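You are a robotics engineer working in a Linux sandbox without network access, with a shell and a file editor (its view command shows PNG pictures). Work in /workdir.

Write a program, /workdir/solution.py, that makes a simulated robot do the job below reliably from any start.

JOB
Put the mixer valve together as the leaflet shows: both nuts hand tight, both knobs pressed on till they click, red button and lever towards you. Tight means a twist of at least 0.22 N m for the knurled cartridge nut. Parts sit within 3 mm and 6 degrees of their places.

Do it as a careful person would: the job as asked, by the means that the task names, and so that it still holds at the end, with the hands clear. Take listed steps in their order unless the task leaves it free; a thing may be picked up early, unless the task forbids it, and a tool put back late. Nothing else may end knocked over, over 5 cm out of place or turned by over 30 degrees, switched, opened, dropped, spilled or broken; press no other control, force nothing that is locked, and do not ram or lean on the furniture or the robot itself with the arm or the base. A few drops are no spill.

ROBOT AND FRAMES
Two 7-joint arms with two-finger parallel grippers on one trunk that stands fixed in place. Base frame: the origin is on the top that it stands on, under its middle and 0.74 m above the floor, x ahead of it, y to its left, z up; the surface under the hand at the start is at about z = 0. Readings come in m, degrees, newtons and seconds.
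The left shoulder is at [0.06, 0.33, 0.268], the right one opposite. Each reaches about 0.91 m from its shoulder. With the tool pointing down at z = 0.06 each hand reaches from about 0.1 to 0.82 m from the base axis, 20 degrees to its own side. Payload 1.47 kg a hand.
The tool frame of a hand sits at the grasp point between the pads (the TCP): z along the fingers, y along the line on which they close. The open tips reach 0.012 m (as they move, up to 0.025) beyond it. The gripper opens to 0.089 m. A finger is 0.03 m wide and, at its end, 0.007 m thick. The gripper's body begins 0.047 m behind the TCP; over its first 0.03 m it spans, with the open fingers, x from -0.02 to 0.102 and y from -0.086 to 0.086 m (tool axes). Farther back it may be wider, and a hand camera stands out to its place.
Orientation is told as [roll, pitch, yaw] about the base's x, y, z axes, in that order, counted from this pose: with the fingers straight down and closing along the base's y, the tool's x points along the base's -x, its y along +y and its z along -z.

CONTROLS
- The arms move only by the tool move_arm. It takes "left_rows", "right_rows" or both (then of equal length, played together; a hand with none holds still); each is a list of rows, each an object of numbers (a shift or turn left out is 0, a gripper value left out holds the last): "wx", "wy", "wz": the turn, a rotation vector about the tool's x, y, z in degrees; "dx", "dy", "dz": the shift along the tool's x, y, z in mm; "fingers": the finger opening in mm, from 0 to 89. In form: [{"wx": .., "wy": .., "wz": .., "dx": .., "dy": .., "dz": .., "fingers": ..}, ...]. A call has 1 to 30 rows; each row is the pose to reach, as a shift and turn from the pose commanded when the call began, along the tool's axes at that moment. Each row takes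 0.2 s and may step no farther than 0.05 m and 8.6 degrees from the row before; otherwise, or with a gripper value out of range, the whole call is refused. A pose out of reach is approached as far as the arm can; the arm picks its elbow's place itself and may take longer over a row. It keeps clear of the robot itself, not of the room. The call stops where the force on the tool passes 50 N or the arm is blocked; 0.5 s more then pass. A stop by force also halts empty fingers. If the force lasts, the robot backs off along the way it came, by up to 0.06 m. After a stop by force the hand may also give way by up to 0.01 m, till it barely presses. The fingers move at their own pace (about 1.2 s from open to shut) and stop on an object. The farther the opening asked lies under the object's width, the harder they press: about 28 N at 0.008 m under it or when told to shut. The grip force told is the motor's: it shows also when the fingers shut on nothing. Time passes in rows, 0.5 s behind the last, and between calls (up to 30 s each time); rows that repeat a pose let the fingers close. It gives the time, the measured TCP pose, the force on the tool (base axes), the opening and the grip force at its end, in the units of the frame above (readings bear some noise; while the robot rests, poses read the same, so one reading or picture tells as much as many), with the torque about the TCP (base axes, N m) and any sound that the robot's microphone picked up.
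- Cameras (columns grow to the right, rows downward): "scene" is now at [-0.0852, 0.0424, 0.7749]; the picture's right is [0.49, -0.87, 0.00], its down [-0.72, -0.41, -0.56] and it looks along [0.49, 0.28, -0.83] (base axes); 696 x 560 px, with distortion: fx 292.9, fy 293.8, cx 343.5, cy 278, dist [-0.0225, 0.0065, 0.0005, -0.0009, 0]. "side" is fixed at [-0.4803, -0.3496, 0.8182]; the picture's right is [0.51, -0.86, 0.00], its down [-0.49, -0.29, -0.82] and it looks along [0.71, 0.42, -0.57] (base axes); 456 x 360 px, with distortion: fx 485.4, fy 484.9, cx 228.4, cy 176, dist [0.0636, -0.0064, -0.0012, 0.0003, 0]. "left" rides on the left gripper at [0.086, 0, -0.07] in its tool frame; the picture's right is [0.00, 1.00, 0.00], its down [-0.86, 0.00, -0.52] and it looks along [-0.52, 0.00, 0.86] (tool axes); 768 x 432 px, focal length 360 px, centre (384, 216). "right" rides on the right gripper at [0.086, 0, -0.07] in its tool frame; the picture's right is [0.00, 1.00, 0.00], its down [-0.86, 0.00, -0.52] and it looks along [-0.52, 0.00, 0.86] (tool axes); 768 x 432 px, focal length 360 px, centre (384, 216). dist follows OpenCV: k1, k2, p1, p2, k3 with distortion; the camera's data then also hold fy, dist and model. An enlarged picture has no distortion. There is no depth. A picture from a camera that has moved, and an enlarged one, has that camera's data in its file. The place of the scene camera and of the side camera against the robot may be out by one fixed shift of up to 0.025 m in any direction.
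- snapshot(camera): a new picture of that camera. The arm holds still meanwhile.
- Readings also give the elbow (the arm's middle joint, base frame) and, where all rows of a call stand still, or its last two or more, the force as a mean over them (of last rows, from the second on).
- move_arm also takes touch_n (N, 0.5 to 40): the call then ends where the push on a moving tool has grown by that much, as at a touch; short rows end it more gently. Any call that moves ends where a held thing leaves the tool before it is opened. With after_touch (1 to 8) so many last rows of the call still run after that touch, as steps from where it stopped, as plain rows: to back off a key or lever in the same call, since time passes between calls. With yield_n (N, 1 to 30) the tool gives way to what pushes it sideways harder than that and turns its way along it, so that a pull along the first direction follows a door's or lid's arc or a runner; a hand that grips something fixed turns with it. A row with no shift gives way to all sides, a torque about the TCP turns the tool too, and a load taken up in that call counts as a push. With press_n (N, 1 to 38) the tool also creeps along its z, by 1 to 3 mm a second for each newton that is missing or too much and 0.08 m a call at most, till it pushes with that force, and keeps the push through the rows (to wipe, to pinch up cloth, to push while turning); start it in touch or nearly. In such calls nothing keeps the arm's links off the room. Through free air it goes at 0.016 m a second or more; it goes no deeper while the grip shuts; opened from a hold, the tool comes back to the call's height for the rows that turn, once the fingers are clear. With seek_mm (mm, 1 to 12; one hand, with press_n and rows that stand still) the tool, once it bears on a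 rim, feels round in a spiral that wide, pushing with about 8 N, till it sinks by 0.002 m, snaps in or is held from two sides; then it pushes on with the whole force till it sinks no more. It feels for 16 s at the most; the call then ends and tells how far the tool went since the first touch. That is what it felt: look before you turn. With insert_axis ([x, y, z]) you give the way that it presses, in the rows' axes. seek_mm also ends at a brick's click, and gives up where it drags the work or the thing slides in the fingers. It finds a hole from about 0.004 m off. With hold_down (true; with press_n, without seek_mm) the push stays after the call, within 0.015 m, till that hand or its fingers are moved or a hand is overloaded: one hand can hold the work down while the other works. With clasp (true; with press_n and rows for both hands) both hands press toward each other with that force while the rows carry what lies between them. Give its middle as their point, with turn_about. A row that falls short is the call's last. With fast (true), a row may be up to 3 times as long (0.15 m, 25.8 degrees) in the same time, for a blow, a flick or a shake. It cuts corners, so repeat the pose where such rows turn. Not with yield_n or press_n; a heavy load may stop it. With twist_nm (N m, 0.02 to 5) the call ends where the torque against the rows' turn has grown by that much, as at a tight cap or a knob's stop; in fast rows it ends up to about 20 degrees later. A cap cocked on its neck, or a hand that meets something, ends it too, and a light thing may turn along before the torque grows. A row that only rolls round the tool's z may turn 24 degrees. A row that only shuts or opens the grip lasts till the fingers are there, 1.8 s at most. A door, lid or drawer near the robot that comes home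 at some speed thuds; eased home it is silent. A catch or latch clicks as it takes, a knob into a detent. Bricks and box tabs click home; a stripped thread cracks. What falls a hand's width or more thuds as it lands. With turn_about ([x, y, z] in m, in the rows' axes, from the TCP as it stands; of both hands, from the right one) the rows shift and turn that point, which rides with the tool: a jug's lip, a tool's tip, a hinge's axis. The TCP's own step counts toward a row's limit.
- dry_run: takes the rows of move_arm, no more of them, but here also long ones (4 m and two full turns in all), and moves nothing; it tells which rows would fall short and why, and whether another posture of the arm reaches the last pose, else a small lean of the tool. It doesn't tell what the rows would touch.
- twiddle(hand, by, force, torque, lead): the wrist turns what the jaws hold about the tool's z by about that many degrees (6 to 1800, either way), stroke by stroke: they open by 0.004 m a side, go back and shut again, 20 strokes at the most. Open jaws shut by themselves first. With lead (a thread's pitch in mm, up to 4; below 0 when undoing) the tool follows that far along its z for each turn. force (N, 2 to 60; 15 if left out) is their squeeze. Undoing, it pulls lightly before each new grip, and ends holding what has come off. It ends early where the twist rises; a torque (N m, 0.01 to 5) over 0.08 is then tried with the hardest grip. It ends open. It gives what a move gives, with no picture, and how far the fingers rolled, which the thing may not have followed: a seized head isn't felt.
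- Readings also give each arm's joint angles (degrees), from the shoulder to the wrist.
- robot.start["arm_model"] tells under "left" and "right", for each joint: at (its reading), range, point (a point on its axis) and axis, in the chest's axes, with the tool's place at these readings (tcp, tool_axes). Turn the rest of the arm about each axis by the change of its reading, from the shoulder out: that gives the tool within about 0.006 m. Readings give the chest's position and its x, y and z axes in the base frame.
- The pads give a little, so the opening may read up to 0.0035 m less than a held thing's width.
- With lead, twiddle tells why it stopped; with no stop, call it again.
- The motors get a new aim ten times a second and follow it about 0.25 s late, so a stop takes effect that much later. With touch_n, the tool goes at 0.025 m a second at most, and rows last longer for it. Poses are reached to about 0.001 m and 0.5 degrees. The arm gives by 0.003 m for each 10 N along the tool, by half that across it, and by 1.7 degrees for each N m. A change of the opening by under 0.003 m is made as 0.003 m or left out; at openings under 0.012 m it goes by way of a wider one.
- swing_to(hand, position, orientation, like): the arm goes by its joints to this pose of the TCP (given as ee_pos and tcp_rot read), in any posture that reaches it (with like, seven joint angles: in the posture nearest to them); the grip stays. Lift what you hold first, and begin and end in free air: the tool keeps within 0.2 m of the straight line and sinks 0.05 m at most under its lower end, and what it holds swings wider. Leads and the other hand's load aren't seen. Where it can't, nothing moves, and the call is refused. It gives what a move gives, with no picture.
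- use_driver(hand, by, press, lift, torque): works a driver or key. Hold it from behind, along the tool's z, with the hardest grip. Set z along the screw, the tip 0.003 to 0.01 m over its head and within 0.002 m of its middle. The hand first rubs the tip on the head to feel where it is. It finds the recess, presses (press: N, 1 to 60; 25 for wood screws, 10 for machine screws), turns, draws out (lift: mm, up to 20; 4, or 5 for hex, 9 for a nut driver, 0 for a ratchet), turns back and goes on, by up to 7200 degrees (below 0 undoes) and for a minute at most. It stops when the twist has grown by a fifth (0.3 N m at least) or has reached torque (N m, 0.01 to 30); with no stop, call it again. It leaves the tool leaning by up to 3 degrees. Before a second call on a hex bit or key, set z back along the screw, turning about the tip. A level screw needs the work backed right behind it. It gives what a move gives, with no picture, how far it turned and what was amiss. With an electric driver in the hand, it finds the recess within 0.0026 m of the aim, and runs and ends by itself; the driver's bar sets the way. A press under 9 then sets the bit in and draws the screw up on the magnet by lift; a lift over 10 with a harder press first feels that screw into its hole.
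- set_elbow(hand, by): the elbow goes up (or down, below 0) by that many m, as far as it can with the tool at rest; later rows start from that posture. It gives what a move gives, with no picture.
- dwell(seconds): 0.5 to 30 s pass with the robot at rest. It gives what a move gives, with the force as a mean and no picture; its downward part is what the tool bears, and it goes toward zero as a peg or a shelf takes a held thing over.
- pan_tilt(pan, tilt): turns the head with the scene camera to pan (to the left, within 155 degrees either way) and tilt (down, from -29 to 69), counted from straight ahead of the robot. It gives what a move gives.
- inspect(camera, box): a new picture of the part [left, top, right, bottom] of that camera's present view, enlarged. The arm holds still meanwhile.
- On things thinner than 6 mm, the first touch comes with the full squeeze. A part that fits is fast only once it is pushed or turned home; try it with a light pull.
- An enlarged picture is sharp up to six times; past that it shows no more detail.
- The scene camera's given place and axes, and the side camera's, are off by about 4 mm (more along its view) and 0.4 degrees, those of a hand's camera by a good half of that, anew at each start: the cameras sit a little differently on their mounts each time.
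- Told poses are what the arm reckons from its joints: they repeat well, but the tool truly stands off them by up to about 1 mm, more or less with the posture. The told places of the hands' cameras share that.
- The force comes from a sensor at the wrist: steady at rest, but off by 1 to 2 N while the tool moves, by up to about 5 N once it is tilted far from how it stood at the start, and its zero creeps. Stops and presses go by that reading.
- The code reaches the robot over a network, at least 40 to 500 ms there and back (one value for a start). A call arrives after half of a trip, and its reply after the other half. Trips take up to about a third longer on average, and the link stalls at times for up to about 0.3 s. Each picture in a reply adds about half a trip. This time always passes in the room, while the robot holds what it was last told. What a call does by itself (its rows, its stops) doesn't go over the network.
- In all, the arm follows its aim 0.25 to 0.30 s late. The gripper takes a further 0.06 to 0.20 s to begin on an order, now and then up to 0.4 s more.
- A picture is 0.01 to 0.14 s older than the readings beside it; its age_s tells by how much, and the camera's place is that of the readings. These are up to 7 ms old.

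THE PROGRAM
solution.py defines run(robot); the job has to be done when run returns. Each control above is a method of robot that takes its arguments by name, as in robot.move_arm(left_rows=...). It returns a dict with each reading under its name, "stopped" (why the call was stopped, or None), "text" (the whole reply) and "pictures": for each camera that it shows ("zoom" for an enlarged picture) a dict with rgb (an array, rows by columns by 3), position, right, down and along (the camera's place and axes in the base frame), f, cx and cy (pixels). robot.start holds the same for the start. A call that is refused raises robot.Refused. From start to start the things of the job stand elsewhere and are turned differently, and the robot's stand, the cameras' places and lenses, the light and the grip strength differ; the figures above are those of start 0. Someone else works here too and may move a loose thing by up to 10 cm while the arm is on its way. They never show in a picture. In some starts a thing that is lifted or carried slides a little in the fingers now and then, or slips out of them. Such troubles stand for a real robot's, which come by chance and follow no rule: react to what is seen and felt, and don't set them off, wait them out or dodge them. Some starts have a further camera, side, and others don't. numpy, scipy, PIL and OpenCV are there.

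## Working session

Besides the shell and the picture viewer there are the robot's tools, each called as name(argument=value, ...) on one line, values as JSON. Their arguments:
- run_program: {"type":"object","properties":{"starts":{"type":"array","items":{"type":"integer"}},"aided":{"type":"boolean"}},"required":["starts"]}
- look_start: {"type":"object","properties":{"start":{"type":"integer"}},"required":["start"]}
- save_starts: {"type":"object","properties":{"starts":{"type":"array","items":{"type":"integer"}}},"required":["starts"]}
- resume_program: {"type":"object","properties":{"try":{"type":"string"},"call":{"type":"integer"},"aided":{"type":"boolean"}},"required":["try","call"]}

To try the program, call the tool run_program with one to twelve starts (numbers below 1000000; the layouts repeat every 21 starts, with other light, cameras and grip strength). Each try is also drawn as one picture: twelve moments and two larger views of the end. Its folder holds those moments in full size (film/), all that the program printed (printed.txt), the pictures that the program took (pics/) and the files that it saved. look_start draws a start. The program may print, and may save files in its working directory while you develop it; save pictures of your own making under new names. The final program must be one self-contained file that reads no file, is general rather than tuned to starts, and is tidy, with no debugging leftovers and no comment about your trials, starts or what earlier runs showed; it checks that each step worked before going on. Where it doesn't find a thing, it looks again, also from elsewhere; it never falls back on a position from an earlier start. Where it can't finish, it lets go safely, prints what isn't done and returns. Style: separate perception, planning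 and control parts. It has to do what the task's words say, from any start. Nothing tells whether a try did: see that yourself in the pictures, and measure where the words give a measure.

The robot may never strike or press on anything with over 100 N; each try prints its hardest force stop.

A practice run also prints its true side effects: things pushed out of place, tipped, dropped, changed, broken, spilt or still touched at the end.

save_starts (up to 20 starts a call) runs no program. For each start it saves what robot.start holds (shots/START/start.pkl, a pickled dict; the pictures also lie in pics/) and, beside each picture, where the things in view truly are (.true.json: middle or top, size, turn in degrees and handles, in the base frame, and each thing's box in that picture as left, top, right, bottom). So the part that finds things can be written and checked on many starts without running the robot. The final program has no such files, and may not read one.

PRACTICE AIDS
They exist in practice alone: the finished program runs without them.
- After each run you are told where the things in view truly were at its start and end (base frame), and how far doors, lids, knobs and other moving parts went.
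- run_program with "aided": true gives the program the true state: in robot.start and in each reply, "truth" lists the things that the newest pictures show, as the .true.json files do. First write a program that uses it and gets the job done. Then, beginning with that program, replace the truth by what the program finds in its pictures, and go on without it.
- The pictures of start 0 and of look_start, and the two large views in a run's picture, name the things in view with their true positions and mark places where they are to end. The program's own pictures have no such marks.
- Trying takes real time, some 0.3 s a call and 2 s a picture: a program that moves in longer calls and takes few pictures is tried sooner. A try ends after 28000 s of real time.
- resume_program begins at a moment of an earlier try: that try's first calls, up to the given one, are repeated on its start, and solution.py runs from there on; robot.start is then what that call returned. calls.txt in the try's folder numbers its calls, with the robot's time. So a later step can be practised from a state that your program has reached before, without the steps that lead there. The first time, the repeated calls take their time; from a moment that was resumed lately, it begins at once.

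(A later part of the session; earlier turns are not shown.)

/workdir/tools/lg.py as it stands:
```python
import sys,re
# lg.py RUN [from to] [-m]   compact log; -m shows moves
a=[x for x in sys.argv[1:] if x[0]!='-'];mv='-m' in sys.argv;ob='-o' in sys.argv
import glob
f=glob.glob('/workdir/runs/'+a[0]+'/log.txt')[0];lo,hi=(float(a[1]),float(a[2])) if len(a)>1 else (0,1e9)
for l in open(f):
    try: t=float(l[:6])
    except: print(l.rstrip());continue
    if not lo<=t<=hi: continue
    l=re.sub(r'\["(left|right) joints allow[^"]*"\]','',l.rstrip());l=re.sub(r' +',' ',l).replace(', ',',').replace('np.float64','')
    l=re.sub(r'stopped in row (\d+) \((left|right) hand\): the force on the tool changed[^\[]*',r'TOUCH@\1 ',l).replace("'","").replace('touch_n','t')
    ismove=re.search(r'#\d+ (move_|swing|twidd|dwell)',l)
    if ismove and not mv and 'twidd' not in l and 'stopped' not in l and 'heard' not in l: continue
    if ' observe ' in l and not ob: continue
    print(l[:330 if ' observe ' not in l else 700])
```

```bash
cd /workdir; cat src/h_arm.py; sed -n 1,330p src/i_job.py
```

```text
# =============================================================================
# Control: one arm with its camera
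# =============================================================================

ROW_KEYS = ("dx", "dy", "dz", "wx", "wy", "wz")


class Setback(Exception):
    """A step went wrong and can be tried again."""


class Slipped(Setback):
    """The held part has left the fingers."""

    def __init__(self, part):
        super().__init__(f"the {part.kind.name} slipped from the fingers")
        self.part = part


class GiveUp(Exception):
    """The job can't be finished."""


def camera_pose(picture):
    return frame(picture["right"], picture["down"], picture["along"], 1000 * np.array(picture["position"]))


def as_view(picture, wood=None):
    return View(picture["rgb"], camera_pose(picture), picture["f"], (picture["cx"], picture["cy"]), wood)


class Arm:
    def __init__(self, robot, hand):
        self.robot, self.hand = robot, hand
        self.kin = Kinematics(robot.start, hand)
        self.load = None  # the held part, with its pose in the tool frame
        self.span = 0.0  # its width between the pads
        self.valve = None  # the valve's pose as this arm reckons it
        self.shunned = []  # postures that it couldn't get to
        self.clicked = False
        self.read(robot.start)
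        self.lens = as_view(robot.start["pictures"][hand])
        self.mount = inv(self.pose) @ self.lens.pose

    # -- state ----------------------------------------------------------------

    def read(self, reply):
        self.pose = shift(*1000 * np.array(reply[f"{self.hand}_ee_pos"]))
        self.pose[:3, :3] = Rotation.from_euler("xyz", reply[f"{self.hand}_tcp_rot"], degrees=True).as_matrix()
        self.pose = self.pose @ DOWN
        self.angles = np.array(reply[f"{self.hand}_joint angles"], float)
        self.opening = 1000 * reply[f"{self.hand}_width"]
        self.stopped = reply["stopped"] or ""
        self.clicked |= any(sound in str(reply.get("heard")) for sound in ("snap", "click"))
        if self.load and (self.opening < self.span - 5 or "left the tool" in self.stopped):
            part, self.load = self.held(), None
            raise Slipped(part)

    def shuns(self, angles):
        return (cdist(angles * JOINT_COSTS, np.reshape(self.shunned, (-1, 7)) * JOINT_COSTS) < 12).any(1)

    def tool_balls(self):
        return np.vstack([hand_balls(self.opening)] + ([part_balls(self.load)] if self.load else []))

    def balls(self):
        return self.kin.balls(self.angles, self.tool_balls())[0]

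    def held(self):
        """The held part in the base frame."""
        return Part(self.load.kind, self.pose @ self.load.pose)

    # -- camera ---------------------------------------------------------------

    def frames(self, camera, points):
        """Which points the camera would have in its picture from a pose."""
        return self.lens.covers(self.lens.posed(camera).project(points), 25)

    def look(self, point=None, radius=0.0):
        """A picture of the whole view, or an enlarged one round a point."""
        if point is None:
            picture = self.robot.snapshot(camera=self.hand)["pictures"][self.hand]
        else:
            lens = self.lens.posed(self.pose @ self.mount)
            half = lens.extent * np.clip(radius * lens.density(point) / lens.extent[1], 1 / 12, 1 / 2)
            middle = np.clip(lens.project(point), half, lens.extent - half)
            box = np.round(np.r_[middle - half, middle + half]).astype(int).tolist()
            picture = self.robot.inspect(camera=self.hand, box=box)["pictures"]["zoom"]
        return as_view(picture, self.lens.wood).posed(self.pose @ self.mount)

    # -- motion ---------------------------------------------------------------

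    def play(self, rows, **options):
        try:
            self.read(self.robot.move_arm(**{f"{self.hand}_rows": rows}, **options))
        except self.robot.Refused as refusal:
            raise Setback(f"the {self.hand} arm can't make that move: {refusal}")

    def play_poses(self, poses, **options):
        self.play([dict(zip(ROW_KEYS, as_six(inv(self.pose) @ pose).tolist())) for pose in poses], **options)
        return not self.stopped

    def glide(self, pose, step=25.0, **options):
        """Goes straight to a pose, `step` mm a row; tells whether nothing stopped it."""
        six = as_six(inv(self.pose) @ pose)
        count = int(np.clip(np.ceil(max(norm(six[:3]) / step, norm(six[3:]) / 6)), 1, 30))
        return self.play_poses([self.pose @ nudge(six * k / count) for k in range(1, count + 1)], **options)

    def grip(self, opening):
        self.play([{"fingers": float(opening)}])

    def let_go(self, opening):
        self.load = None
        self.grip(opening)

    def swing(self, angles):
        """Goes to a posture by the joints; where that is refused, as next to the other arm, by short rows."""
        pose = self.kin.poses(angles)[0]
        orientation = Rotation.from_matrix((pose @ inv(DOWN))[:3, :3]).as_euler("xyz", degrees=True)
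        try:
            self.read(self.robot.swing_to(hand=self.hand, position=(place(pose) / 1000).tolist(),
                                          orientation=orientation.tolist(), like=angles.tolist()))
        except self.robot.Refused:
            way = self.kin.poses(np.linspace(self.angles, angles, 3 + int(abs(angles - self.angles).sum() / 4))[1:])
            for first in range(0, len(way), 10):
                if not self.play_poses(way[first:first + 10]) or norm(place(self.pose - way[:first + 10][-1])) > 12:
                    break
        if self.stopped or norm(place(self.pose - pose)) > 12:
            self.shunned.append(angles)
            raise Setback(f"the {self.hand} arm can't go that way")

    def follow(self, route):
        for one, other in zip(route, route[1:]):
            if abs(other - one).max() > 0.2:
                for stop in swings(self.kin, one, other):
                    self.swing(stop)

    def twiddle(self, by, lead, torque):
        """Turns what is between the jaws; tells how far, and whether the twist rose to the torque."""
        reply = self.robot.twiddle(hand=self.hand, by=by, force=25, torque=torque, lead=lead)
        self.read(reply)
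        return abs(reply["fingers rolled"]), "rose to the torque" in self.stopped
# =============================================================================
# The job: keeping track of the bench
# =============================================================================


def persist(action, tries):
    """Repeats an action until it goes without a setback."""
    for _ in range(tries):
        try:
            return action()
        except Setback as setback:
            reason = setback
    raise GiveUp(reason)


def window_round(part):
    return shift(*part.middle[:2]), 165, 165


def within(window, points):
    return (abs(apply(inv(window[0]), points)[..., :2]) < np.array(window[1:]) - 10).all(-1)


class Lookout:
    """Uses the cameras to learn where things are, and moves the arms for that."""

    def __init__(self, robot):
        self.robot = robot
        self.arms = [Arm(robot, "left"), Arm(robot, "right")]
        self.world = World(self.arms, *self.find_station())
        self.wanted = [step.kind for step in STEPS]
        self.astray = set()  # kinds of which a part may lie in any stance
        self.phantoms = []  # parts that turned out not to be there
        self.spots = self.chances = None  # places on the bench, and how likely a missing part is at each

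    # -- moving about ---------------------------------------------------------

    def travel(self, approach):
        """Brings an arm to the top of an approach; the other one steps aside."""
        if approach is None:
            raise Setback("no arm can get there")
        routes = plan_travel(self.world, approach)
        if routes is None:
            approach.arm.shunned.append(approach.angles)
            raise Setback("there is no free way")
        self.world.other(approach.arm).follow(routes[0])
        approach.arm.follow(routes[1])
        return approach.arm

    def park(self, arm, merit):
        for rest in rests(self.world, arm, merit)[:4]:
            route = plan_route(self.world, arm, rest, 25)
            if route is not None:
                return arm.follow(route)

    # -- the fixed cameras ----------------------------------------------------

    def mosaic(self, camera):
        """A fixed camera's whole view, from nine enlarged parts."""
        extent = as_view(self.robot.start["pictures"][camera]).extent
        corners = [np.array([column, row]) * extent * 0.325 for row in range(3) for column in range(3)]
        boxes = [np.r_[corner, corner + 0.35 * extent].astype(int).tolist() for corner in corners]
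        tiles = [as_view(self.robot.inspect(camera=camera, box=box)["pictures"]["zoom"]) for box in boxes]
        view = stitch(tiles, tiles[4].focal)
        view.wood = wood_tones(view, level_grid(shift(230), 150, 250, 5))
        return view

    def wide_views(self):
        yield self.mosaic("scene")
        if "side" in self.robot.start["pictures"]:
            yield self.mosaic("side")
        pan, tilt = self.robot.start["head pan, tilt"]
        for aside in (-35, 35, 0):
            self.robot.pan_tilt(pan=pan + aside, tilt=tilt)
            for arm in self.arms:
                arm.glide(turn(z=-4 * arm.kin.side) @ shift(z=30) @ arm.pose, touch_n=8)
            yield self.mosaic("scene")

    def find_station(self):
        """The poses of the valve, the leaflet and the wall."""
        for view in self.wide_views():
            score, valve = find_valve(view)
            if score > SURE:
                score, leaflet = find_leaflet(view, valve)
                if score > LIKELY:
                    return valve, leaflet, find_wall(view, valve, leaflet)
        raise GiveUp("I can't see the valve and its leaflet")

    def overview(self):
        """Looks over the whole bench with the scene camera, past the arms."""
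        eye = place(camera_pose(self.robot.start["pictures"]["scene"]))
        shares = self.chances / self.chances.sum()
        for arm in self.arms:
            self.park(arm, lambda stack: np.array([-900 * shares @ behind_balls(eye, self.spots, b) for b in stack]))
        view = align_to_valve(self.mosaic("scene"), self.world.valve)
        score, leaflet = find_leaflet(view, self.world.valve)
        if score > SURE:
            self.world.leaflet = leaflet
        self.observe(view, self.bench())

    # -- the hands' cameras ---------------------------------------------------

    def calibrate(self, arm):
        """Measures the empty valve from three sides, which also tells how the hand's camera sits."""
        world, views = self.world, []
        for wrist in sorted([-110, 0, 110], reverse=arm.angles[6] > 0):
            self.travel(plan_valve_view(world, arm, wrist))
            if not views:
                view = arm.look()
                arm.lens.wood = view.wood = wood_tones(view, level_grid(world.valve, 300, 200, 5))
                score, valve = find_valve_closely(view, world.valve)
                if score < 0.28:
                    raise Setback("the valve isn't where it seemed to be")
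            views.append(arm.look(apply(valve, [0, 0, 60]), 52 + 38 * abs(arm.pose[:3, 0] @ valve[:3, 0])))
        error, valve = fit_mount(views, valve)
        if np.median([score_of(view.posed(view.pose @ error), VALVE_TOP, valve) for view in views]) < LIKELY:
            raise Setback("the pictures of the valve don't agree")
        arm.mount, arm.valve = arm.mount @ error, valve
        correction = valve @ inv(world.valve)
        world.valve, world.leaflet, world.wall = valve, correction @ world.leaflet, correction @ world.wall

    def prepare(self):
        for arm in self.arms:
            persist(lambda: self.calibrate(arm), 4)
        spots = level_grid(self.world.valve @ shift(y=-40), 625, 400, 25, 10).reshape(-1, 3)
        self.spots = spots[room_round(np.c_[spots, np.zeros(len(spots))], self.world.fixtures()) > 5]
        self.chances = np.exp(-(norm(self.spots - place(self.world.valve), axis=1) / 450) ** 4)
        persist(self.overview, 3)

    def bench(self):
        """The window in which parts are looked for: its middle and its half sides."""
        return (self.world.valve @ shift(y=-50), *((640, 410) if self.astray else (510, 345)))

    def observe(self, view, window, expected=()):
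        """Brings the list of loose parts up to date within a window, where some may be expected."""
        def visible(points):
            near_enough = norm(points - view.eye, axis=-1) < view.focal / 0.5
            return view.covers(view.project(points)) & near_enough & world.visible(view.eye, points)

        def in_sight(part):
            return visible(apply(part.pose, part.kind.body.corners)).mean()

        def credible(found):
            for part, phantom in itertools.product(found, self.phantoms):
                if part.kind is phantom.kind and norm(part.middle - phantom.middle) < 30:
                    part.score *= 0.87
            return [part for part in found if part.score > LIKELY and in_sight(part) > 0.5]

        world, grid, screens = self.world, level_grid(*window, 3), self.world.screens()
        kinds = [kind for kind in KINDS if kind in self.wanted]
        seen = credible([part for kind in kinds for part in find_standing(view, kind, grid, visible)])
        for kind in [kind for kind in kinds if kind in self.astray]:
            others = [p for p in best_apart(seen + world.loose, self.wanted) if p.kind is not kind and p.score > 0.72]
            bare = partial(world.bare, view.eye, parts=others)
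            hints = [np.r_[p.middle[:2], p.bottom * (p.bottom > 30)] for p in expected if p.kind is kind]
            seen += credible(list(find_strays(view, kind, grid, visible, bare, screens, hints)))
        for part in world.loose:
            if within(window, part.middle) and in_sight(part) > 0.6:
                if part.score > TRUSTED and not any(overlap(part, other) for other in seen):
                    self.suspect(part.middle, 110)
                part.score *= 0.62 if in_sight(part) > 0.95 else 0.85
        world.loose = best_apart([part for part in world.loose + seen if part.score > LIKELY], self.wanted)
        self.chances[within(window, self.spots) & visible(self.spots)] *= 0.15

    def examine(self, arm, part):
        """Looks closely at a part under the hand; gives it anew, or None if it isn't there."""
        world, kind = self.world, part.kind
        world.loose = [other for other in world.loose if other is not part]
        self.observe(arm.look(), window_round(part), [part])
        guesses = [other for other in world.loose if other.kind is kind and norm(other.middle - part.middle) < 30]
        world.loose = [other for other in world.loose if other not in guesses]
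        if kind in self.astray or not guesses:
            guesses.append(part)
        screens = world.screens() + [other.shape for other in world.loose if apart(other.pose, part.pose) < 120]
        view = arm.look(guesses[0].middle, kind.body.size + (22 if kind in self.astray else 8))
        fit = max((refind(view, guess, screens) for guess in guesses),
                  key=lambda fit: evidence(view, *fit.shape, fit.score, screens))
        if fit.score > SURE:
            world.loose = [other for other in world.loose if not overlap(other, fit)] + [fit]
            return fit
        self.refute(part)
        return None

    def inspect_seat(self, arm, step):
        """The step's part on or over its seat, or None; where it doesn't look right, it looks from other sides."""
        world, kind = self.world, step.kind
        home, eyes, fits = Part(kind, step.seat(world.valve)), [], []
        for _ in range(3):
            arm = arm or self.travel(plan_part_view(world, home, eyes))
            seat = step.seat(arm.valve)
            view = arm.look(apply(seat, kind.body.middle) + 8 * UP, kind.body.size + 18)
            fits.append(find_on_seat(view, kind, seat, world.screens(arm.valve)))
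            fits[-1].pose = world.valve @ inv(arm.valve) @ fits[-1].pose
            if fits[-1].score > 0.65 and step.holds(world.valve, fits[-1]):
                break
            arm, eyes = None, eyes + [view.eye]
        world.loose = [part for part in world.loose if part.kind is not kind or apart(part.pose, home.pose) > 20]
        fit = max(fits, key=lambda fit: fit.score + 0.1 * step.holds(world.valve, fit))
        if fit.score < 0.6:
            return None
        world.loose.append(fit)
        return fit

    def refute(self, part):
        """Notes that a part isn't where it seemed to be."""
        self.world.loose = [other for other in self.world.loose if other is not part]
        self.phantoms.append(part)
        if part.score > TRUSTED:
            self.suspect(part.middle, 110)

    def suspect(self, point, spread):
        """Notes that a part has gone missing near a point."""
        distance = norm((self.spots - point)[:, :2], axis=1) / spread
        self.chances = np.maximum(self.chances, 0.01) + np.exp(-distance ** 2) + 0.15 * np.exp(-distance / 1.5)

    def search(self):
        """Takes one more look at where a missing part is likeliest to be."""
        arm = self.travel(plan_search_view(self.world, self.spots, self.chances * within(self.bench(), self.spots)))
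        self.observe(arm.look(), self.bench())

    def known(self, kind):
        return [part for part in self.world.loose if part.kind is kind]


# =============================================================================
# The job: handling the parts
# =============================================================================

TOUCH = 4.0  # N


class Handler:
    """Finds parts, takes them, and sets them down to turn them over or to make room."""

    def __init__(self, lookout):
        self.lookout, self.world = lookout, lookout.world
        self.looks = 0  # spent on searching since a part was last taken

    def grasp(self, approach, part):
        """Goes down an approach, closes on the part and lifts it."""
        arm, kind = approach.arm, part.kind
        arm.grip(approach.width + SPARE)
        if arm.glide(approach.low @ shift(z=-45), touch_n=TOUCH) and arm.glide(approach.low, 4, touch_n=TOUCH):
            arm.grip(0)
            if abs(arm.opening - approach.width) < 2.5:
                hold = inv(arm.pose) @ squared(part)
                arm.load, arm.span = Part(kind, shift(y=-apply(hold, kind.core.middle)[1]) @ hold), arm.opening
                self.world.loose.remove(part)
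            else:
                arm.grip(approach.width + SPARE)
        if arm.load and (tilt_of(arm.pose) < 170 or part.bottom > 30):
            arm.glide(shift(z=20 if part.bottom < 30 else max(20, HOVER - part.bottom)) @ arm.pose, 8)
        if not arm.load or part.bottom < 30:
            arm.glide(approach.low @ shift(z=-BACK_OFF), 15)
        if not arm.load:
            self.lookout.refute(part)
            self.lookout.observe(arm.look(), window_round(part))
            raise Setback(f"the fingers missed the {kind.name}")

    def take(self, part, seat):
        """Looks at a part closely and takes it; gives the approach, or None if that didn't come about."""
        world, kind = self.world, part.kind
        approach = None if kind in self.lookout.astray else plan_grasp(world, part, seat)
        for _ in range(5):
            if approach:
                approach.arm.grip(approach.width + SPARE)
            arm = self.lookout.travel(approach or plan_part_view(world, part))
            part = self.lookout.examine(arm, part)
            if part is None:
                return None
            approach = plan_grasp(world, part, seat)
            if approach is None:
                return self.make_room(part)
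            if approach.arm is arm and approach.at_hand:
                self.grasp(approach, part)
                return approach
        raise Setback(f"the {kind.name} can't be reached")

    def make_room(self, part):
        """Moves away the neighbour that keeps the fingers from a part."""
        for other in sorted(self.world.loose, key=lambda p: norm(p.middle - part.middle))[1:4]:
            if plan_grasp(self.world, part, None, [other]) and plan_grasp(self.world, other, None):
                return self.move_aside(other, [part.middle])
        self.lookout.refute(part)
        raise Setback(f"the {part.kind.name} can't be reached")

    def move_aside(self, part, shunned):
        approach = self.take(part, None)
        if approach:
            self.set_down(approach.arm, shunned)

    def set_down(self, arm, shunned=()):
        """Sets the held part on a free spot, as near upright as the grip allows."""
        shunned = list(shunned)
        for _ in range(3):
            self.measure_load(arm)
            approach = plan_set_down(self.world, arm, shunned)
            self.lookout.travel(approach)
            planned = arm.load.pose
            self.measure_load(arm)
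            low = approach.low @ planned @ inv(arm.load.pose)
            if arm.glide(shift(z=15) @ low, touch_n=TOUCH):
                arm.glide(shift(z=-10) @ low, 1.5, touch_n=TOUCH)
            part = arm.held()
            if part.bottom < 7:
                arm.let_go(arm.span + SPARE)
                self.world.loose.append(settled(part))
                if tilt_of(part.pose) > 10 or tilt_of(arm.pose) < 170:
                    self.lookout.astray.add(part.kind)
                arm.glide(arm.pose @ shift(z=-BACK_OFF), 10)
                return
            arm.glide(approach.high)
            shunned.append(part.middle)
        raise Setback(f"there is no free spot for the {arm.load.kind.name}")

    def put_away(self, arm):
        """Gets rid of the held part: on a free spot, or else on what is under the hand."""
        try:
            self.set_down(arm)
        except Setback:
            if arm.load:
                arm.glide(shift(z=-arm.held().bottom - 5) @ arm.pose, 8, touch_n=TOUCH)
                arm.let_go(arm.span + SPARE)
                arm.glide(shift(z=BACK_OFF) @ arm.pose, 12)

    def measure_load(self, arm):
        part = arm.held()
        view = arm.look(part.middle, part.kind.body.size + 10)
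        fit = find_in_hand(view, part, arm.pose, arm.opening)
        if fit.score > 0.35:
```

```bash
cd /workdir; sed -n 330,600p src/i_job.py
```

```text
        if fit.score > 0.35:
            arm.load = Part(part.kind, inv(arm.pose) @ fit.pose)

    def find(self, kind):
        """A loose part of a kind. The longer it has to look for one, the weaker a match it follows up."""
        lookout = self.lookout
        for doubt in itertools.count():
            part = max(lookout.known(kind), key=lambda p: p.score + (p.bottom > 30 and p.score > TRUSTED), default=None)
            if part and part.score > TRUSTED - 0.07 * doubt:
                return part
            self.looks += 1
            if self.looks > 36:
                raise GiveUp(f"I can't find the {kind.name}")
            if self.looks > 5:
                lookout.astray.add(kind)
            if self.looks == 14 and kind is not PLATE and lookout.known(PLATE):  # it may lie under or on the plate
                plate = lookout.known(PLATE)[0]
                self.move_aside(plate, [plate.middle])
                lookout.suspect(plate.middle, 80)
            if self.looks % 7 == 3:
                lookout.overview()
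            else:
                lookout.search()

    def fetch(self, kind, seat):
        """Gives an arm that holds a part in a grip that suits its seat."""
        for _ in range(10):
            for arm in self.world.arms:
                if arm.load:
                    self.set_down(arm)
            approach = self.take(self.find(kind), seat)
            if approach and not approach.detours:
                self.looks = 0
                return approach.arm
        raise Setback(f"I can't get hold of the {kind.name}")


# =============================================================================
# The job: the leaflet's steps
# =============================================================================


@dataclass
class Step:
    name: str
    kind: Kind
    along: float  # where on the valve
    foot: float  # height of the part's foot when it is home
    rest: float  # ... when it is merely put on
    entry: float  # ... when it may first touch
    push: float = 5.0  # the force that puts it on, in N

    def seat(self, valve, foot=None):
        return valve @ shift(self.along, 0, self.foot if foot is None else foot)

    def holds(self, valve, part, foot=None):
        """Whether a part sits straight on the seat, no higher than it rests there or than a given height."""
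        off = inv(self.seat(valve, self.rest if foot is None else foot)) @ squared(part)
        straight = tilt_of(off) < 4.5 and (part.kind.turns == 1 or abs(yaw_of(off)) < 4)
        return part.kind is self.kind and straight and norm(off[:2, 3]) < 3.2 and off[2, 3] < 3


STEPS = (Step("white cartridge into the hot bore", WHITE, -BORE_X, 48, 48, 73, 14),
         Step("blue cartridge into the cold bore", FLOW, BORE_X, 48, 48, 73, 14),
         Step("nut on the hot side", NUTS, -BORE_X, 66, 70.3, 84),
         Step("nut on the cold side", NUTS, BORE_X, 66, 70.3, 84),
         Step("stop ring on the white cartridge", RING, -BORE_X, 82, 82, 91),
         Step("sleeve on the hot side", SLEEVES, -BORE_X, 48, 48, 83),
         Step("sleeve on the cold side", SLEEVES, BORE_X, 48, 48, 83),
         Step("face plate", PLATE, 0, 68, 68, 93),
         Step("temperature knob", KNOB, -BORE_X, 94, 95, 111, 10),
         Step("lever knob", LEVER, BORE_X, 94, 95, 111, 10))
NUT_PITCH = 1.5
NUT_TORQUE = 0.35  # N m; well above the 0.22 that counts as tight
GIVE = 0.7  # how far the arm yields, in mm for each N


class Fitter:
    """Fits the parts to the valve."""

    def __init__(self, lookout):
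        self.lookout, self.world, self.handler = lookout, lookout.world, Handler(lookout)
        self.dropped = None  # a part that fell and hasn't been looked for yet

    def aim(self, arm, step, foot):
        """The tool pose that puts the held part upright over its seat, with its foot at a height."""
        seat = step.seat(arm.valve, foot)
        if step.kind.turns == 1:
            seat = seat @ turn(z=yaw_of(inv(seat) @ arm.held().pose))
        return seat @ inv(arm.load.pose)

    def push(self, arm, step, pose):
        return arm.glide(shift(z=-4 - GIVE * step.push) @ pose, 2, touch_n=step.push)

    def insert(self, arm, step):
        """Lowers the held part until it rests where it belongs, and lets go of it."""
        self.lookout.travel(plan_placing(self.world, arm, step.kind, arm.load.pose, step.seat(arm.valve)))
        for attempt in range(4):
            self.handler.measure_load(arm)
            arm.glide(self.aim(arm, step, HOVER - 12), 8)
            if arm.glide(self.aim(arm, step, step.entry + 3), 5, touch_n=TOUCH):
                self.push(arm, step, self.aim(arm, step, step.rest))
            if attempt and arm.held().bottom > step.rest + 2:
                arm.play([{"dz": 0.0}] * 3, press_n=8, seek_mm=2 + attempt)
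                self.push(arm, step, shift(z=step.rest - arm.held().bottom) @ arm.pose)
            foot = arm.held().bottom
            if foot < step.rest + 2:
                arm.let_go(step.kind.width + 9)
            arm.glide(shift(z=HOVER - foot) @ arm.pose, 12)
            if not arm.load:
                return
        raise Setback(f"the {step.kind.name} doesn't go on")

    def reach(self, part, tool, opening):
        """Brings a hand over a part on the valve; gives its approach to a tool pose in the valve's frame."""
        approach = plan_fastening(self.world, part, tool, opening)
        if approach:
            approach.arm.grip(opening)
        self.lookout.travel(approach)
        return approach

    def screw(self, step, nut):
        """Turns the nut down until it is tight; gives the arm. A nut that binds early is taken off again."""
        approach = self.reach(nut, step.seat(shift(), nut.bottom) @ top_grip(NUTS, 0), NUTS.width + SPARE)
        arm, turned_by, tight = approach.arm, 0.0, False
        if arm.glide(approach.low, 5, touch_n=TOUCH):
            while not tight and turned_by < 2000:
                angle, tight = arm.twiddle(720, NUT_PITCH, NUT_TORQUE)
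                turned_by += max(angle, 90)
        early = tight and turned_by < 0.4 * 360 * (nut.bottom - step.foot - 1) / NUT_PITCH
        if early:
            arm.twiddle(-turned_by - 360, -NUT_PITCH, 2 * NUT_TORQUE)
        arm.grip(NUTS.width + SPARE)
        arm.glide(shift(z=HOVER - step.foot) @ arm.pose, 12)
        if early or not tight:
            raise Setback("the nut doesn't run down")
        return arm

    def press(self, step, knob):
        """Presses on the knob's top with shut fingers, clear of its button, until it clicks; gives the arm."""
        top = step.seat(shift()) @ shift(0, 6, BARE_KNOB.high[2] + finger_reach(0)) @ DOWN
        approach = self.reach(knob, top, 0)
        arm = approach.arm
        arm.glide(shift(z=6) @ approach.low, 8, touch_n=TOUCH)
        for force in (24, 30, 36):
            if not any(a.clicked for a in self.world.arms):
                arm.glide(shift(z=-10 - GIVE * force) @ approach.low, 3, touch_n=force)
        home = any(a.clicked for a in self.world.arms) or arm.pose[2, 3] < approach.low[2, 3] + 1
        arm.glide(approach.high, 12)
        arm.grip(step.kind.width + SPARE)
        if not home:
            raise Setback(f"the {step.kind.name} doesn't click")
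        return arm

    def track_down(self, step):
        """Looks for a part that fell: on the seats under it, then round about."""
        lookout, part = self.lookout, self.dropped
        lookout.astray.add(part.kind)
        for arm in self.world.arms:
            arm.grip(70)
        for other in STEPS:
            if part.kind is step.kind is other.kind and other not in STEPS[:STEPS.index(step)] \
                    and apart(part.pose, other.seat(self.world.valve)) < 40:
                lookout.inspect_seat(None, other)
        self.dropped = None
        lookout.suspect(part.middle, 110)
        for _ in range(3):
            if len(lookout.known(part.kind)) < lookout.wanted.count(part.kind):
                lookout.search()

    def fit(self, step):
        """One attempt at a step, from whatever state the last one left."""
        lookout, valve = self.lookout, self.world.valve
        if self.dropped:
            self.track_down(step)
        part = next((part for part in lookout.known(step.kind) if step.holds(valve, part)), None)
        if part is None:
            arm = self.handler.fetch(step.kind, step.seat(valve))
            for each in self.world.arms:
                each.clicked = False
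            self.insert(arm, step)
            part = self.confirm(arm, step, step.rest)
        if step.kind is NUTS:
            part = self.confirm(self.screw(step, part), step, step.foot)
        elif step.kind in (KNOB, LEVER):
            part = self.confirm(self.press(step, part), step, step.foot)
        self.world.loose.remove(part)
        self.world.mounted.append(Part(step.kind, step.seat(valve)))
        lookout.wanted.remove(step.kind)

    def confirm(self, arm, step, foot):
        """The step's part, seen to sit on its seat with its foot at a height."""
        part = self.lookout.inspect_seat(arm, step)
        if part is None:
            self.dropped = Part(step.kind, step.seat(self.world.valve))
        if part is None or not step.holds(self.world.valve, part, foot):
            self.lookout.astray.add(step.kind)
            raise Setback(f"the {step.kind.name} isn't home")
        return part

    def carry_out(self, step):
        def attempt():
            for arm in self.world.arms:
                del arm.shunned[:-3]
            try:
                self.fit(step)
            except Slipped as slip:
                self.dropped = slip.part
                raise

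        persist(attempt, 12)
        for arm in self.world.arms:
            arm.shunned.clear()

    def withdraw(self):
        """Puts down what the hands still hold, and takes them clear of the valve."""
        valve = np.array([[*apply(self.world.valve, [0, 0, 60]), 140]])

        def attempt():
            for arm in self.world.arms:
                if arm.load:
                    self.handler.put_away(arm)
                self.lookout.park(arm, lambda balls: np.minimum(ball_gaps(balls, valve), 120))

        persist(attempt, 4)


def run(robot):
    left, fitter = list(STEPS), None
    try:
        lookout = Lookout(robot)
        lookout.prepare()
        fitter = Fitter(lookout)
        while left:
            fitter.carry_out(left[0])
            left.pop(0)
    except (GiveUp, Setback) as reason:
        print(f"Stopped: {reason}. Not done: {', '.join(step.name for step in left)}.")
    try:
        if fitter:
            fitter.withdraw()
    except GiveUp as reason:
        print(f"The hands may not be clear: {reason}.")
    if not left:
        print("The mixer valve is assembled.")
```

```bash
cd /workdir; python3 tools/lg.py 020_start122 620 760 | cut -c1-220 | head -70; grep -n -B1 -A3 "STAND\|POLE\|ARM_FOOT" src/b_shapes.py
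```

```text
 620.2 #260 on seat temperature knob 0.88 [ 0.25 0.47 0.92 -0.31 -0.14 1.16]
 620.2 #260 plan_fastening 0.1s (left,10.14,detours 0,[288.0,96.3,147.3],lean 0,[46,-22,0,152,0,49,1])
 627.0 #264 HEARD snap
 627.0 #264 move_ l (11,{dy: 0.3,dz: 32.1,wy: -0.1,wz: -0.1}) {t: 24} -> [287.6,96.3,146.9] [0.0,-0.2,135.2] q [43,-22,2,152,1,49,0] F [0.3,-0.2,-0.2] Mz 0.0 w 0.0 TOUCH@7 [heard: snap]
 630.4 #267 on seat temperature knob 0.87 [-0.06 0.65 0.05 -0.26 -0.08 0.03]
 630.4 #267 === STEP lever knob
 630.4 #267 plan_search 0.1s (left,-0.45,detours 0,[-139.2,215.1,300.0],lean 0,[150,-51,0,145,0,86,-45])
 634.5 #270 plan_grasp 0.1s (left,90.72,detours 0,[-35.7,100.3,34.7],lean 0,[113,-17,0,173,0,24,151])
 635.8 #271 plan_travel 14.5s [2,3]
 656.1 #275 refind lever knob 0.86 [-34.4,98.5,-0.1] y-36.8 t0.0 was lever knob 0.87 [-33.5,98.8,0.0] y-36.7 t0.0
 656.1 #275 plan_grasp 1.9s (right,101.54,detours 1,[-27.1,108.2,30.7],lean 20,[96,24,0,119,17,53,30])
 659.6 #276 plan_travel 16.1s [3,2]
 680.4 #281 refind lever knob 0.83 [-33.0,99.6,1.6] y-36.8 t0.0 was lever knob 0.87 [-33.5,99.3,0.0] y-36.7 t0.0
 680.4 #281 plan_grasp 0.1s (left,85.14,detours 0,[-33.0,99.6,36.4],lean 0,[112,-18,0,173,0,24,165])
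 686.5 #287 refind lever knob 0.85 [-34.2,99.5,-0.8] y-37.1 t0.0 was lever knob 0.85 [-33.8,98.7,0.0] y-36.7 t0.0
 686.5 #287 plan_grasp 1.9s (right,99.99,detours 1,[-26.9,109.1,30.0],lean 20,[96,25,0,119,17,53,30])
 694.5 #293 refind lever knob 0.76 [-33.0,100.6,1.0] y61.3 t0.0 was lever knob 0.77 [-34.0,98.6,0.0] y66.7 t0.0
 694.5 #293 plan_grasp 0.2s (left,77.04,detours 0,[-33.0,100.6,35.7],lean 0,[112,-18,0,174,0,24,-112])
 705.8 #299 refind lever knob 0.86 [-34.7,98.7,-0.2] y-37.5 t0.0 was lever knob 0.86 [-34.9,98.8,0.0] y-36.7 t0.0
 705.8 #299 plan_grasp 2.0s (right,100.07,detours 1,[-27.4,108.3,30.6],lean 20,[96,24,0,119,17,53,31])
 705.8 #299 EXC in fit Setback("the lever knob cant be reached")
 705.8 #299 plan_grasp 1.9s (right,100.07,detours 1,[-27.4,108.3,30.6],lean 20,[96,24,0,119,17,53,31])
 717.6 #306 refind lever knob 0.84 [-33.2,100.1,1.1] y-36.8 t0.0 was lever knob 0.87 [-33.5,99.6,0.0] y-36.7 t0.0
 717.6 #306 plan_grasp 0.1s (left,88.62,detours 0,[-33.2,100.1,35.9],lean 0,[112,-18,0,173,0,24,165])
 728.9 #312 refind lever knob 0.84 [-34.4,98.5,-0.1] y-37.9 t0.0 was lever knob 0.85 [-34.1,98.4,0.0] y-38.3 t0.0
 728.9 #312 plan_grasp 2.2s (right,99.94,detours 1,[-27.0,108.1,30.8],lean 20,[96,24,0,119,17,53,31])
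 737.4 #318 refind lever knob 0.84 [-33.4,99.9,1.1] y-36.9 t0.0 was lever knob 0.87 [-34.1,99.5,0.0] y-36.7 t0.0
 737.4 #318 plan_grasp 0.2s (left,86.26,detours 0,[-33.4,99.9,35.8],lean 0,[112,-18,0,173,0,24,165])
 743.6 #324 refind lever knob 0.84 [-34.7,98.8,-0.7] y-37.0 t0.0 was lever knob 0.86 [-34.2,98.9,0.0] y-36.7 t0.0
 743.6 #324 plan_grasp 2.1s (right,100.16,detours 1,[-27.4,108.5,30.1],lean 20,[96,24,0,119,17,53,30])
 752.0 #330 refind lever knob 0.73 [-32.7,99.9,0.9] y-6.4 t0.0 was lever knob 0.76 [-33.8,98.8,0.0] y0.0 t0.0
 752.0 #330 plan_grasp 0.2s (left,93.2,detours 0,[-32.7,99.9,35.7],lean 0,[112,-18,0,173,0,24,166])
 752.0 #330 EXC in fit Setback("the lever knob cant be reached")
 752.0 #330 plan_grasp 0.2s (left,93.2,detours 0,[-32.7,99.9,35.7],lean 0,[112,-18,0,173,0,24,166])
 758.4 #336 refind lever knob 0.85 [-34.8,98.6,-0.3] y-37.0 t0.0 was lever knob 0.86 [-34.2,98.9,0.0] y-36.7 t0.0
 758.4 #336 plan_grasp 2.1s (right,100.18,detours 1,[-27.5,108.3,30.5],lean 20,[96,24,0,119,17,53,30])
246-WALL = Body(Block((-1500, -20, -100), (1500, 300, 1500)))
247:ARM_FOOT = Body(rod(64, 0, 18, ANY), rod(49, 0, 170, ANY), Block((-115, -30, 0), (-40, 30, 80)))
248:STAND = Body(rod(51, 0, 46, ANY), rod(39, 46, 90, ANY), Block((-106, -28, 83), (75, 28, 108)),
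249-             rod(37, 83, 108, ANY, shift(-72)))
250:POLE = Body(rod(22, 0, 680, ANY))
251:POLE_POSE = shift(-12, 0, 105) @ turn(y=-10)
252-
253-
254-@lru_cache(maxsize=None)
```

```bash
cd /workdir; python3 tools/lg.py 020_start106 | grep -n -i "ring\|EXC\|STEP" | cut -c1-200; echo; python3 tools/lg.py 020_start107 455 500 | cut -c1-220
```

```text
12: 28.7 #35 === STEP white cartridge into the hot bore
19: 64.8 #53 === STEP blue cartridge into the cold bore
23: 87.4 #67 EXC in fit Setback(the fingers missed the blue cartridge)
28: 116.6 #83 EXC in fit Setback(the fingers missed the blue cartridge)
40: 167.4 #117 === STEP nut on the hot side
52: 296.3 #143 === STEP nut on the cold side
57: 315.2 #154 EXC in fit Slipped(the cartridge nut slipped from the fingers)
72: 452.6 #183 === STEP stop ring on the white cartridge
74: 460.3 #189 refind stop ring 0.99 [321.6,199.1,0.6] y0.0 t0.0 was stop ring 0.98 [321.2,199.1,0.0] y0.0 t0.0
76: 475.8 #197 in hand 0.1s stop ring 0.92 change [0.05 0.15 0.47] [ 0.15 -0.32 0. ] hold [ 0.1 0.16 26.75]
77: 481.3 #200 let go stop ring 0.00 [324.4,-139.9,82.0] y-15.2 t0.2 bottom 81.9
78: 485.0 #203 on seat stop ring 0.98 [-0.35 1. 0.5 0.05 0. -0. ]
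79: 485.0 #203 === STEP sleeve on the hot side
86: 517.6 #220 === STEP sleeve on the cold side
93: 548.9 #238 === STEP face plate
100: 588.5 #258 === STEP temperature knob
106: 616.6 #271 EXC in travel Slipped(the temperature knob slipped from the fingers)
140: 763.8 #318 === STEP lever knob

 455.7 #175 in hand 0.5s sleeve 0.61 change [ 0.05 -0.13 0.34] [ 0.03 0.16 -0. ] hold [ 0.09 -0.21 50.24]
 465.3 #178 let go sleeve 0.00 [367.2,111.7,48.0] y45.1 t0.1 bottom 47.9
 468.5 #181 on seat sleeve 0.99 [-0.2 0.63 0.31 -0.02 -0.11 0. ]
 468.5 #181 === STEP face plate
 468.5 #181 plan_grasp 0.1s (right,32.53,detours 0,[224.7,328.7,22.9],lean 0,[76,56,0,66,0,58,-47])
 476.6 #187 refind face plate 0.91 [222.1,328.1,-0.6] y-56.8 t0.0 was face plate 0.89 [223.5,328.2,-0.3] y-56.7 t0.0
 476.6 #187 plan_grasp 0.1s None
 476.6 #187 plan_grasp 0.0s None
 476.6 #187 plan_grasp 0.0s None
 476.6 #187 EXC in fit Setback("the face plate cant be reached")
 476.6 #187 plan_search 0.1s (left,-0.71,detours 0,[282.5,270.3,300.0],lean 0,[15,-51,0,145,0,86,-45])
 485.3 #191 plan_search 0.1s (left,-0.6,detours 0,[480.2,329.8,260.0],lean 0,[0,-11,0,123,0,68,-135])
 493.4 #203 scene shift [-6.9,-1.3,-7.0]
 493.4 #203 leaflet 0.92 [561.1,-49.5,0.0,-0.0,-0.0,-142.6]
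 493.4 #203 plan_grasp 0.1s (right,32.13,detours 0,[223.8,329.0,23.7],lean 0,[76,56,0,66,0,58,-47])
```

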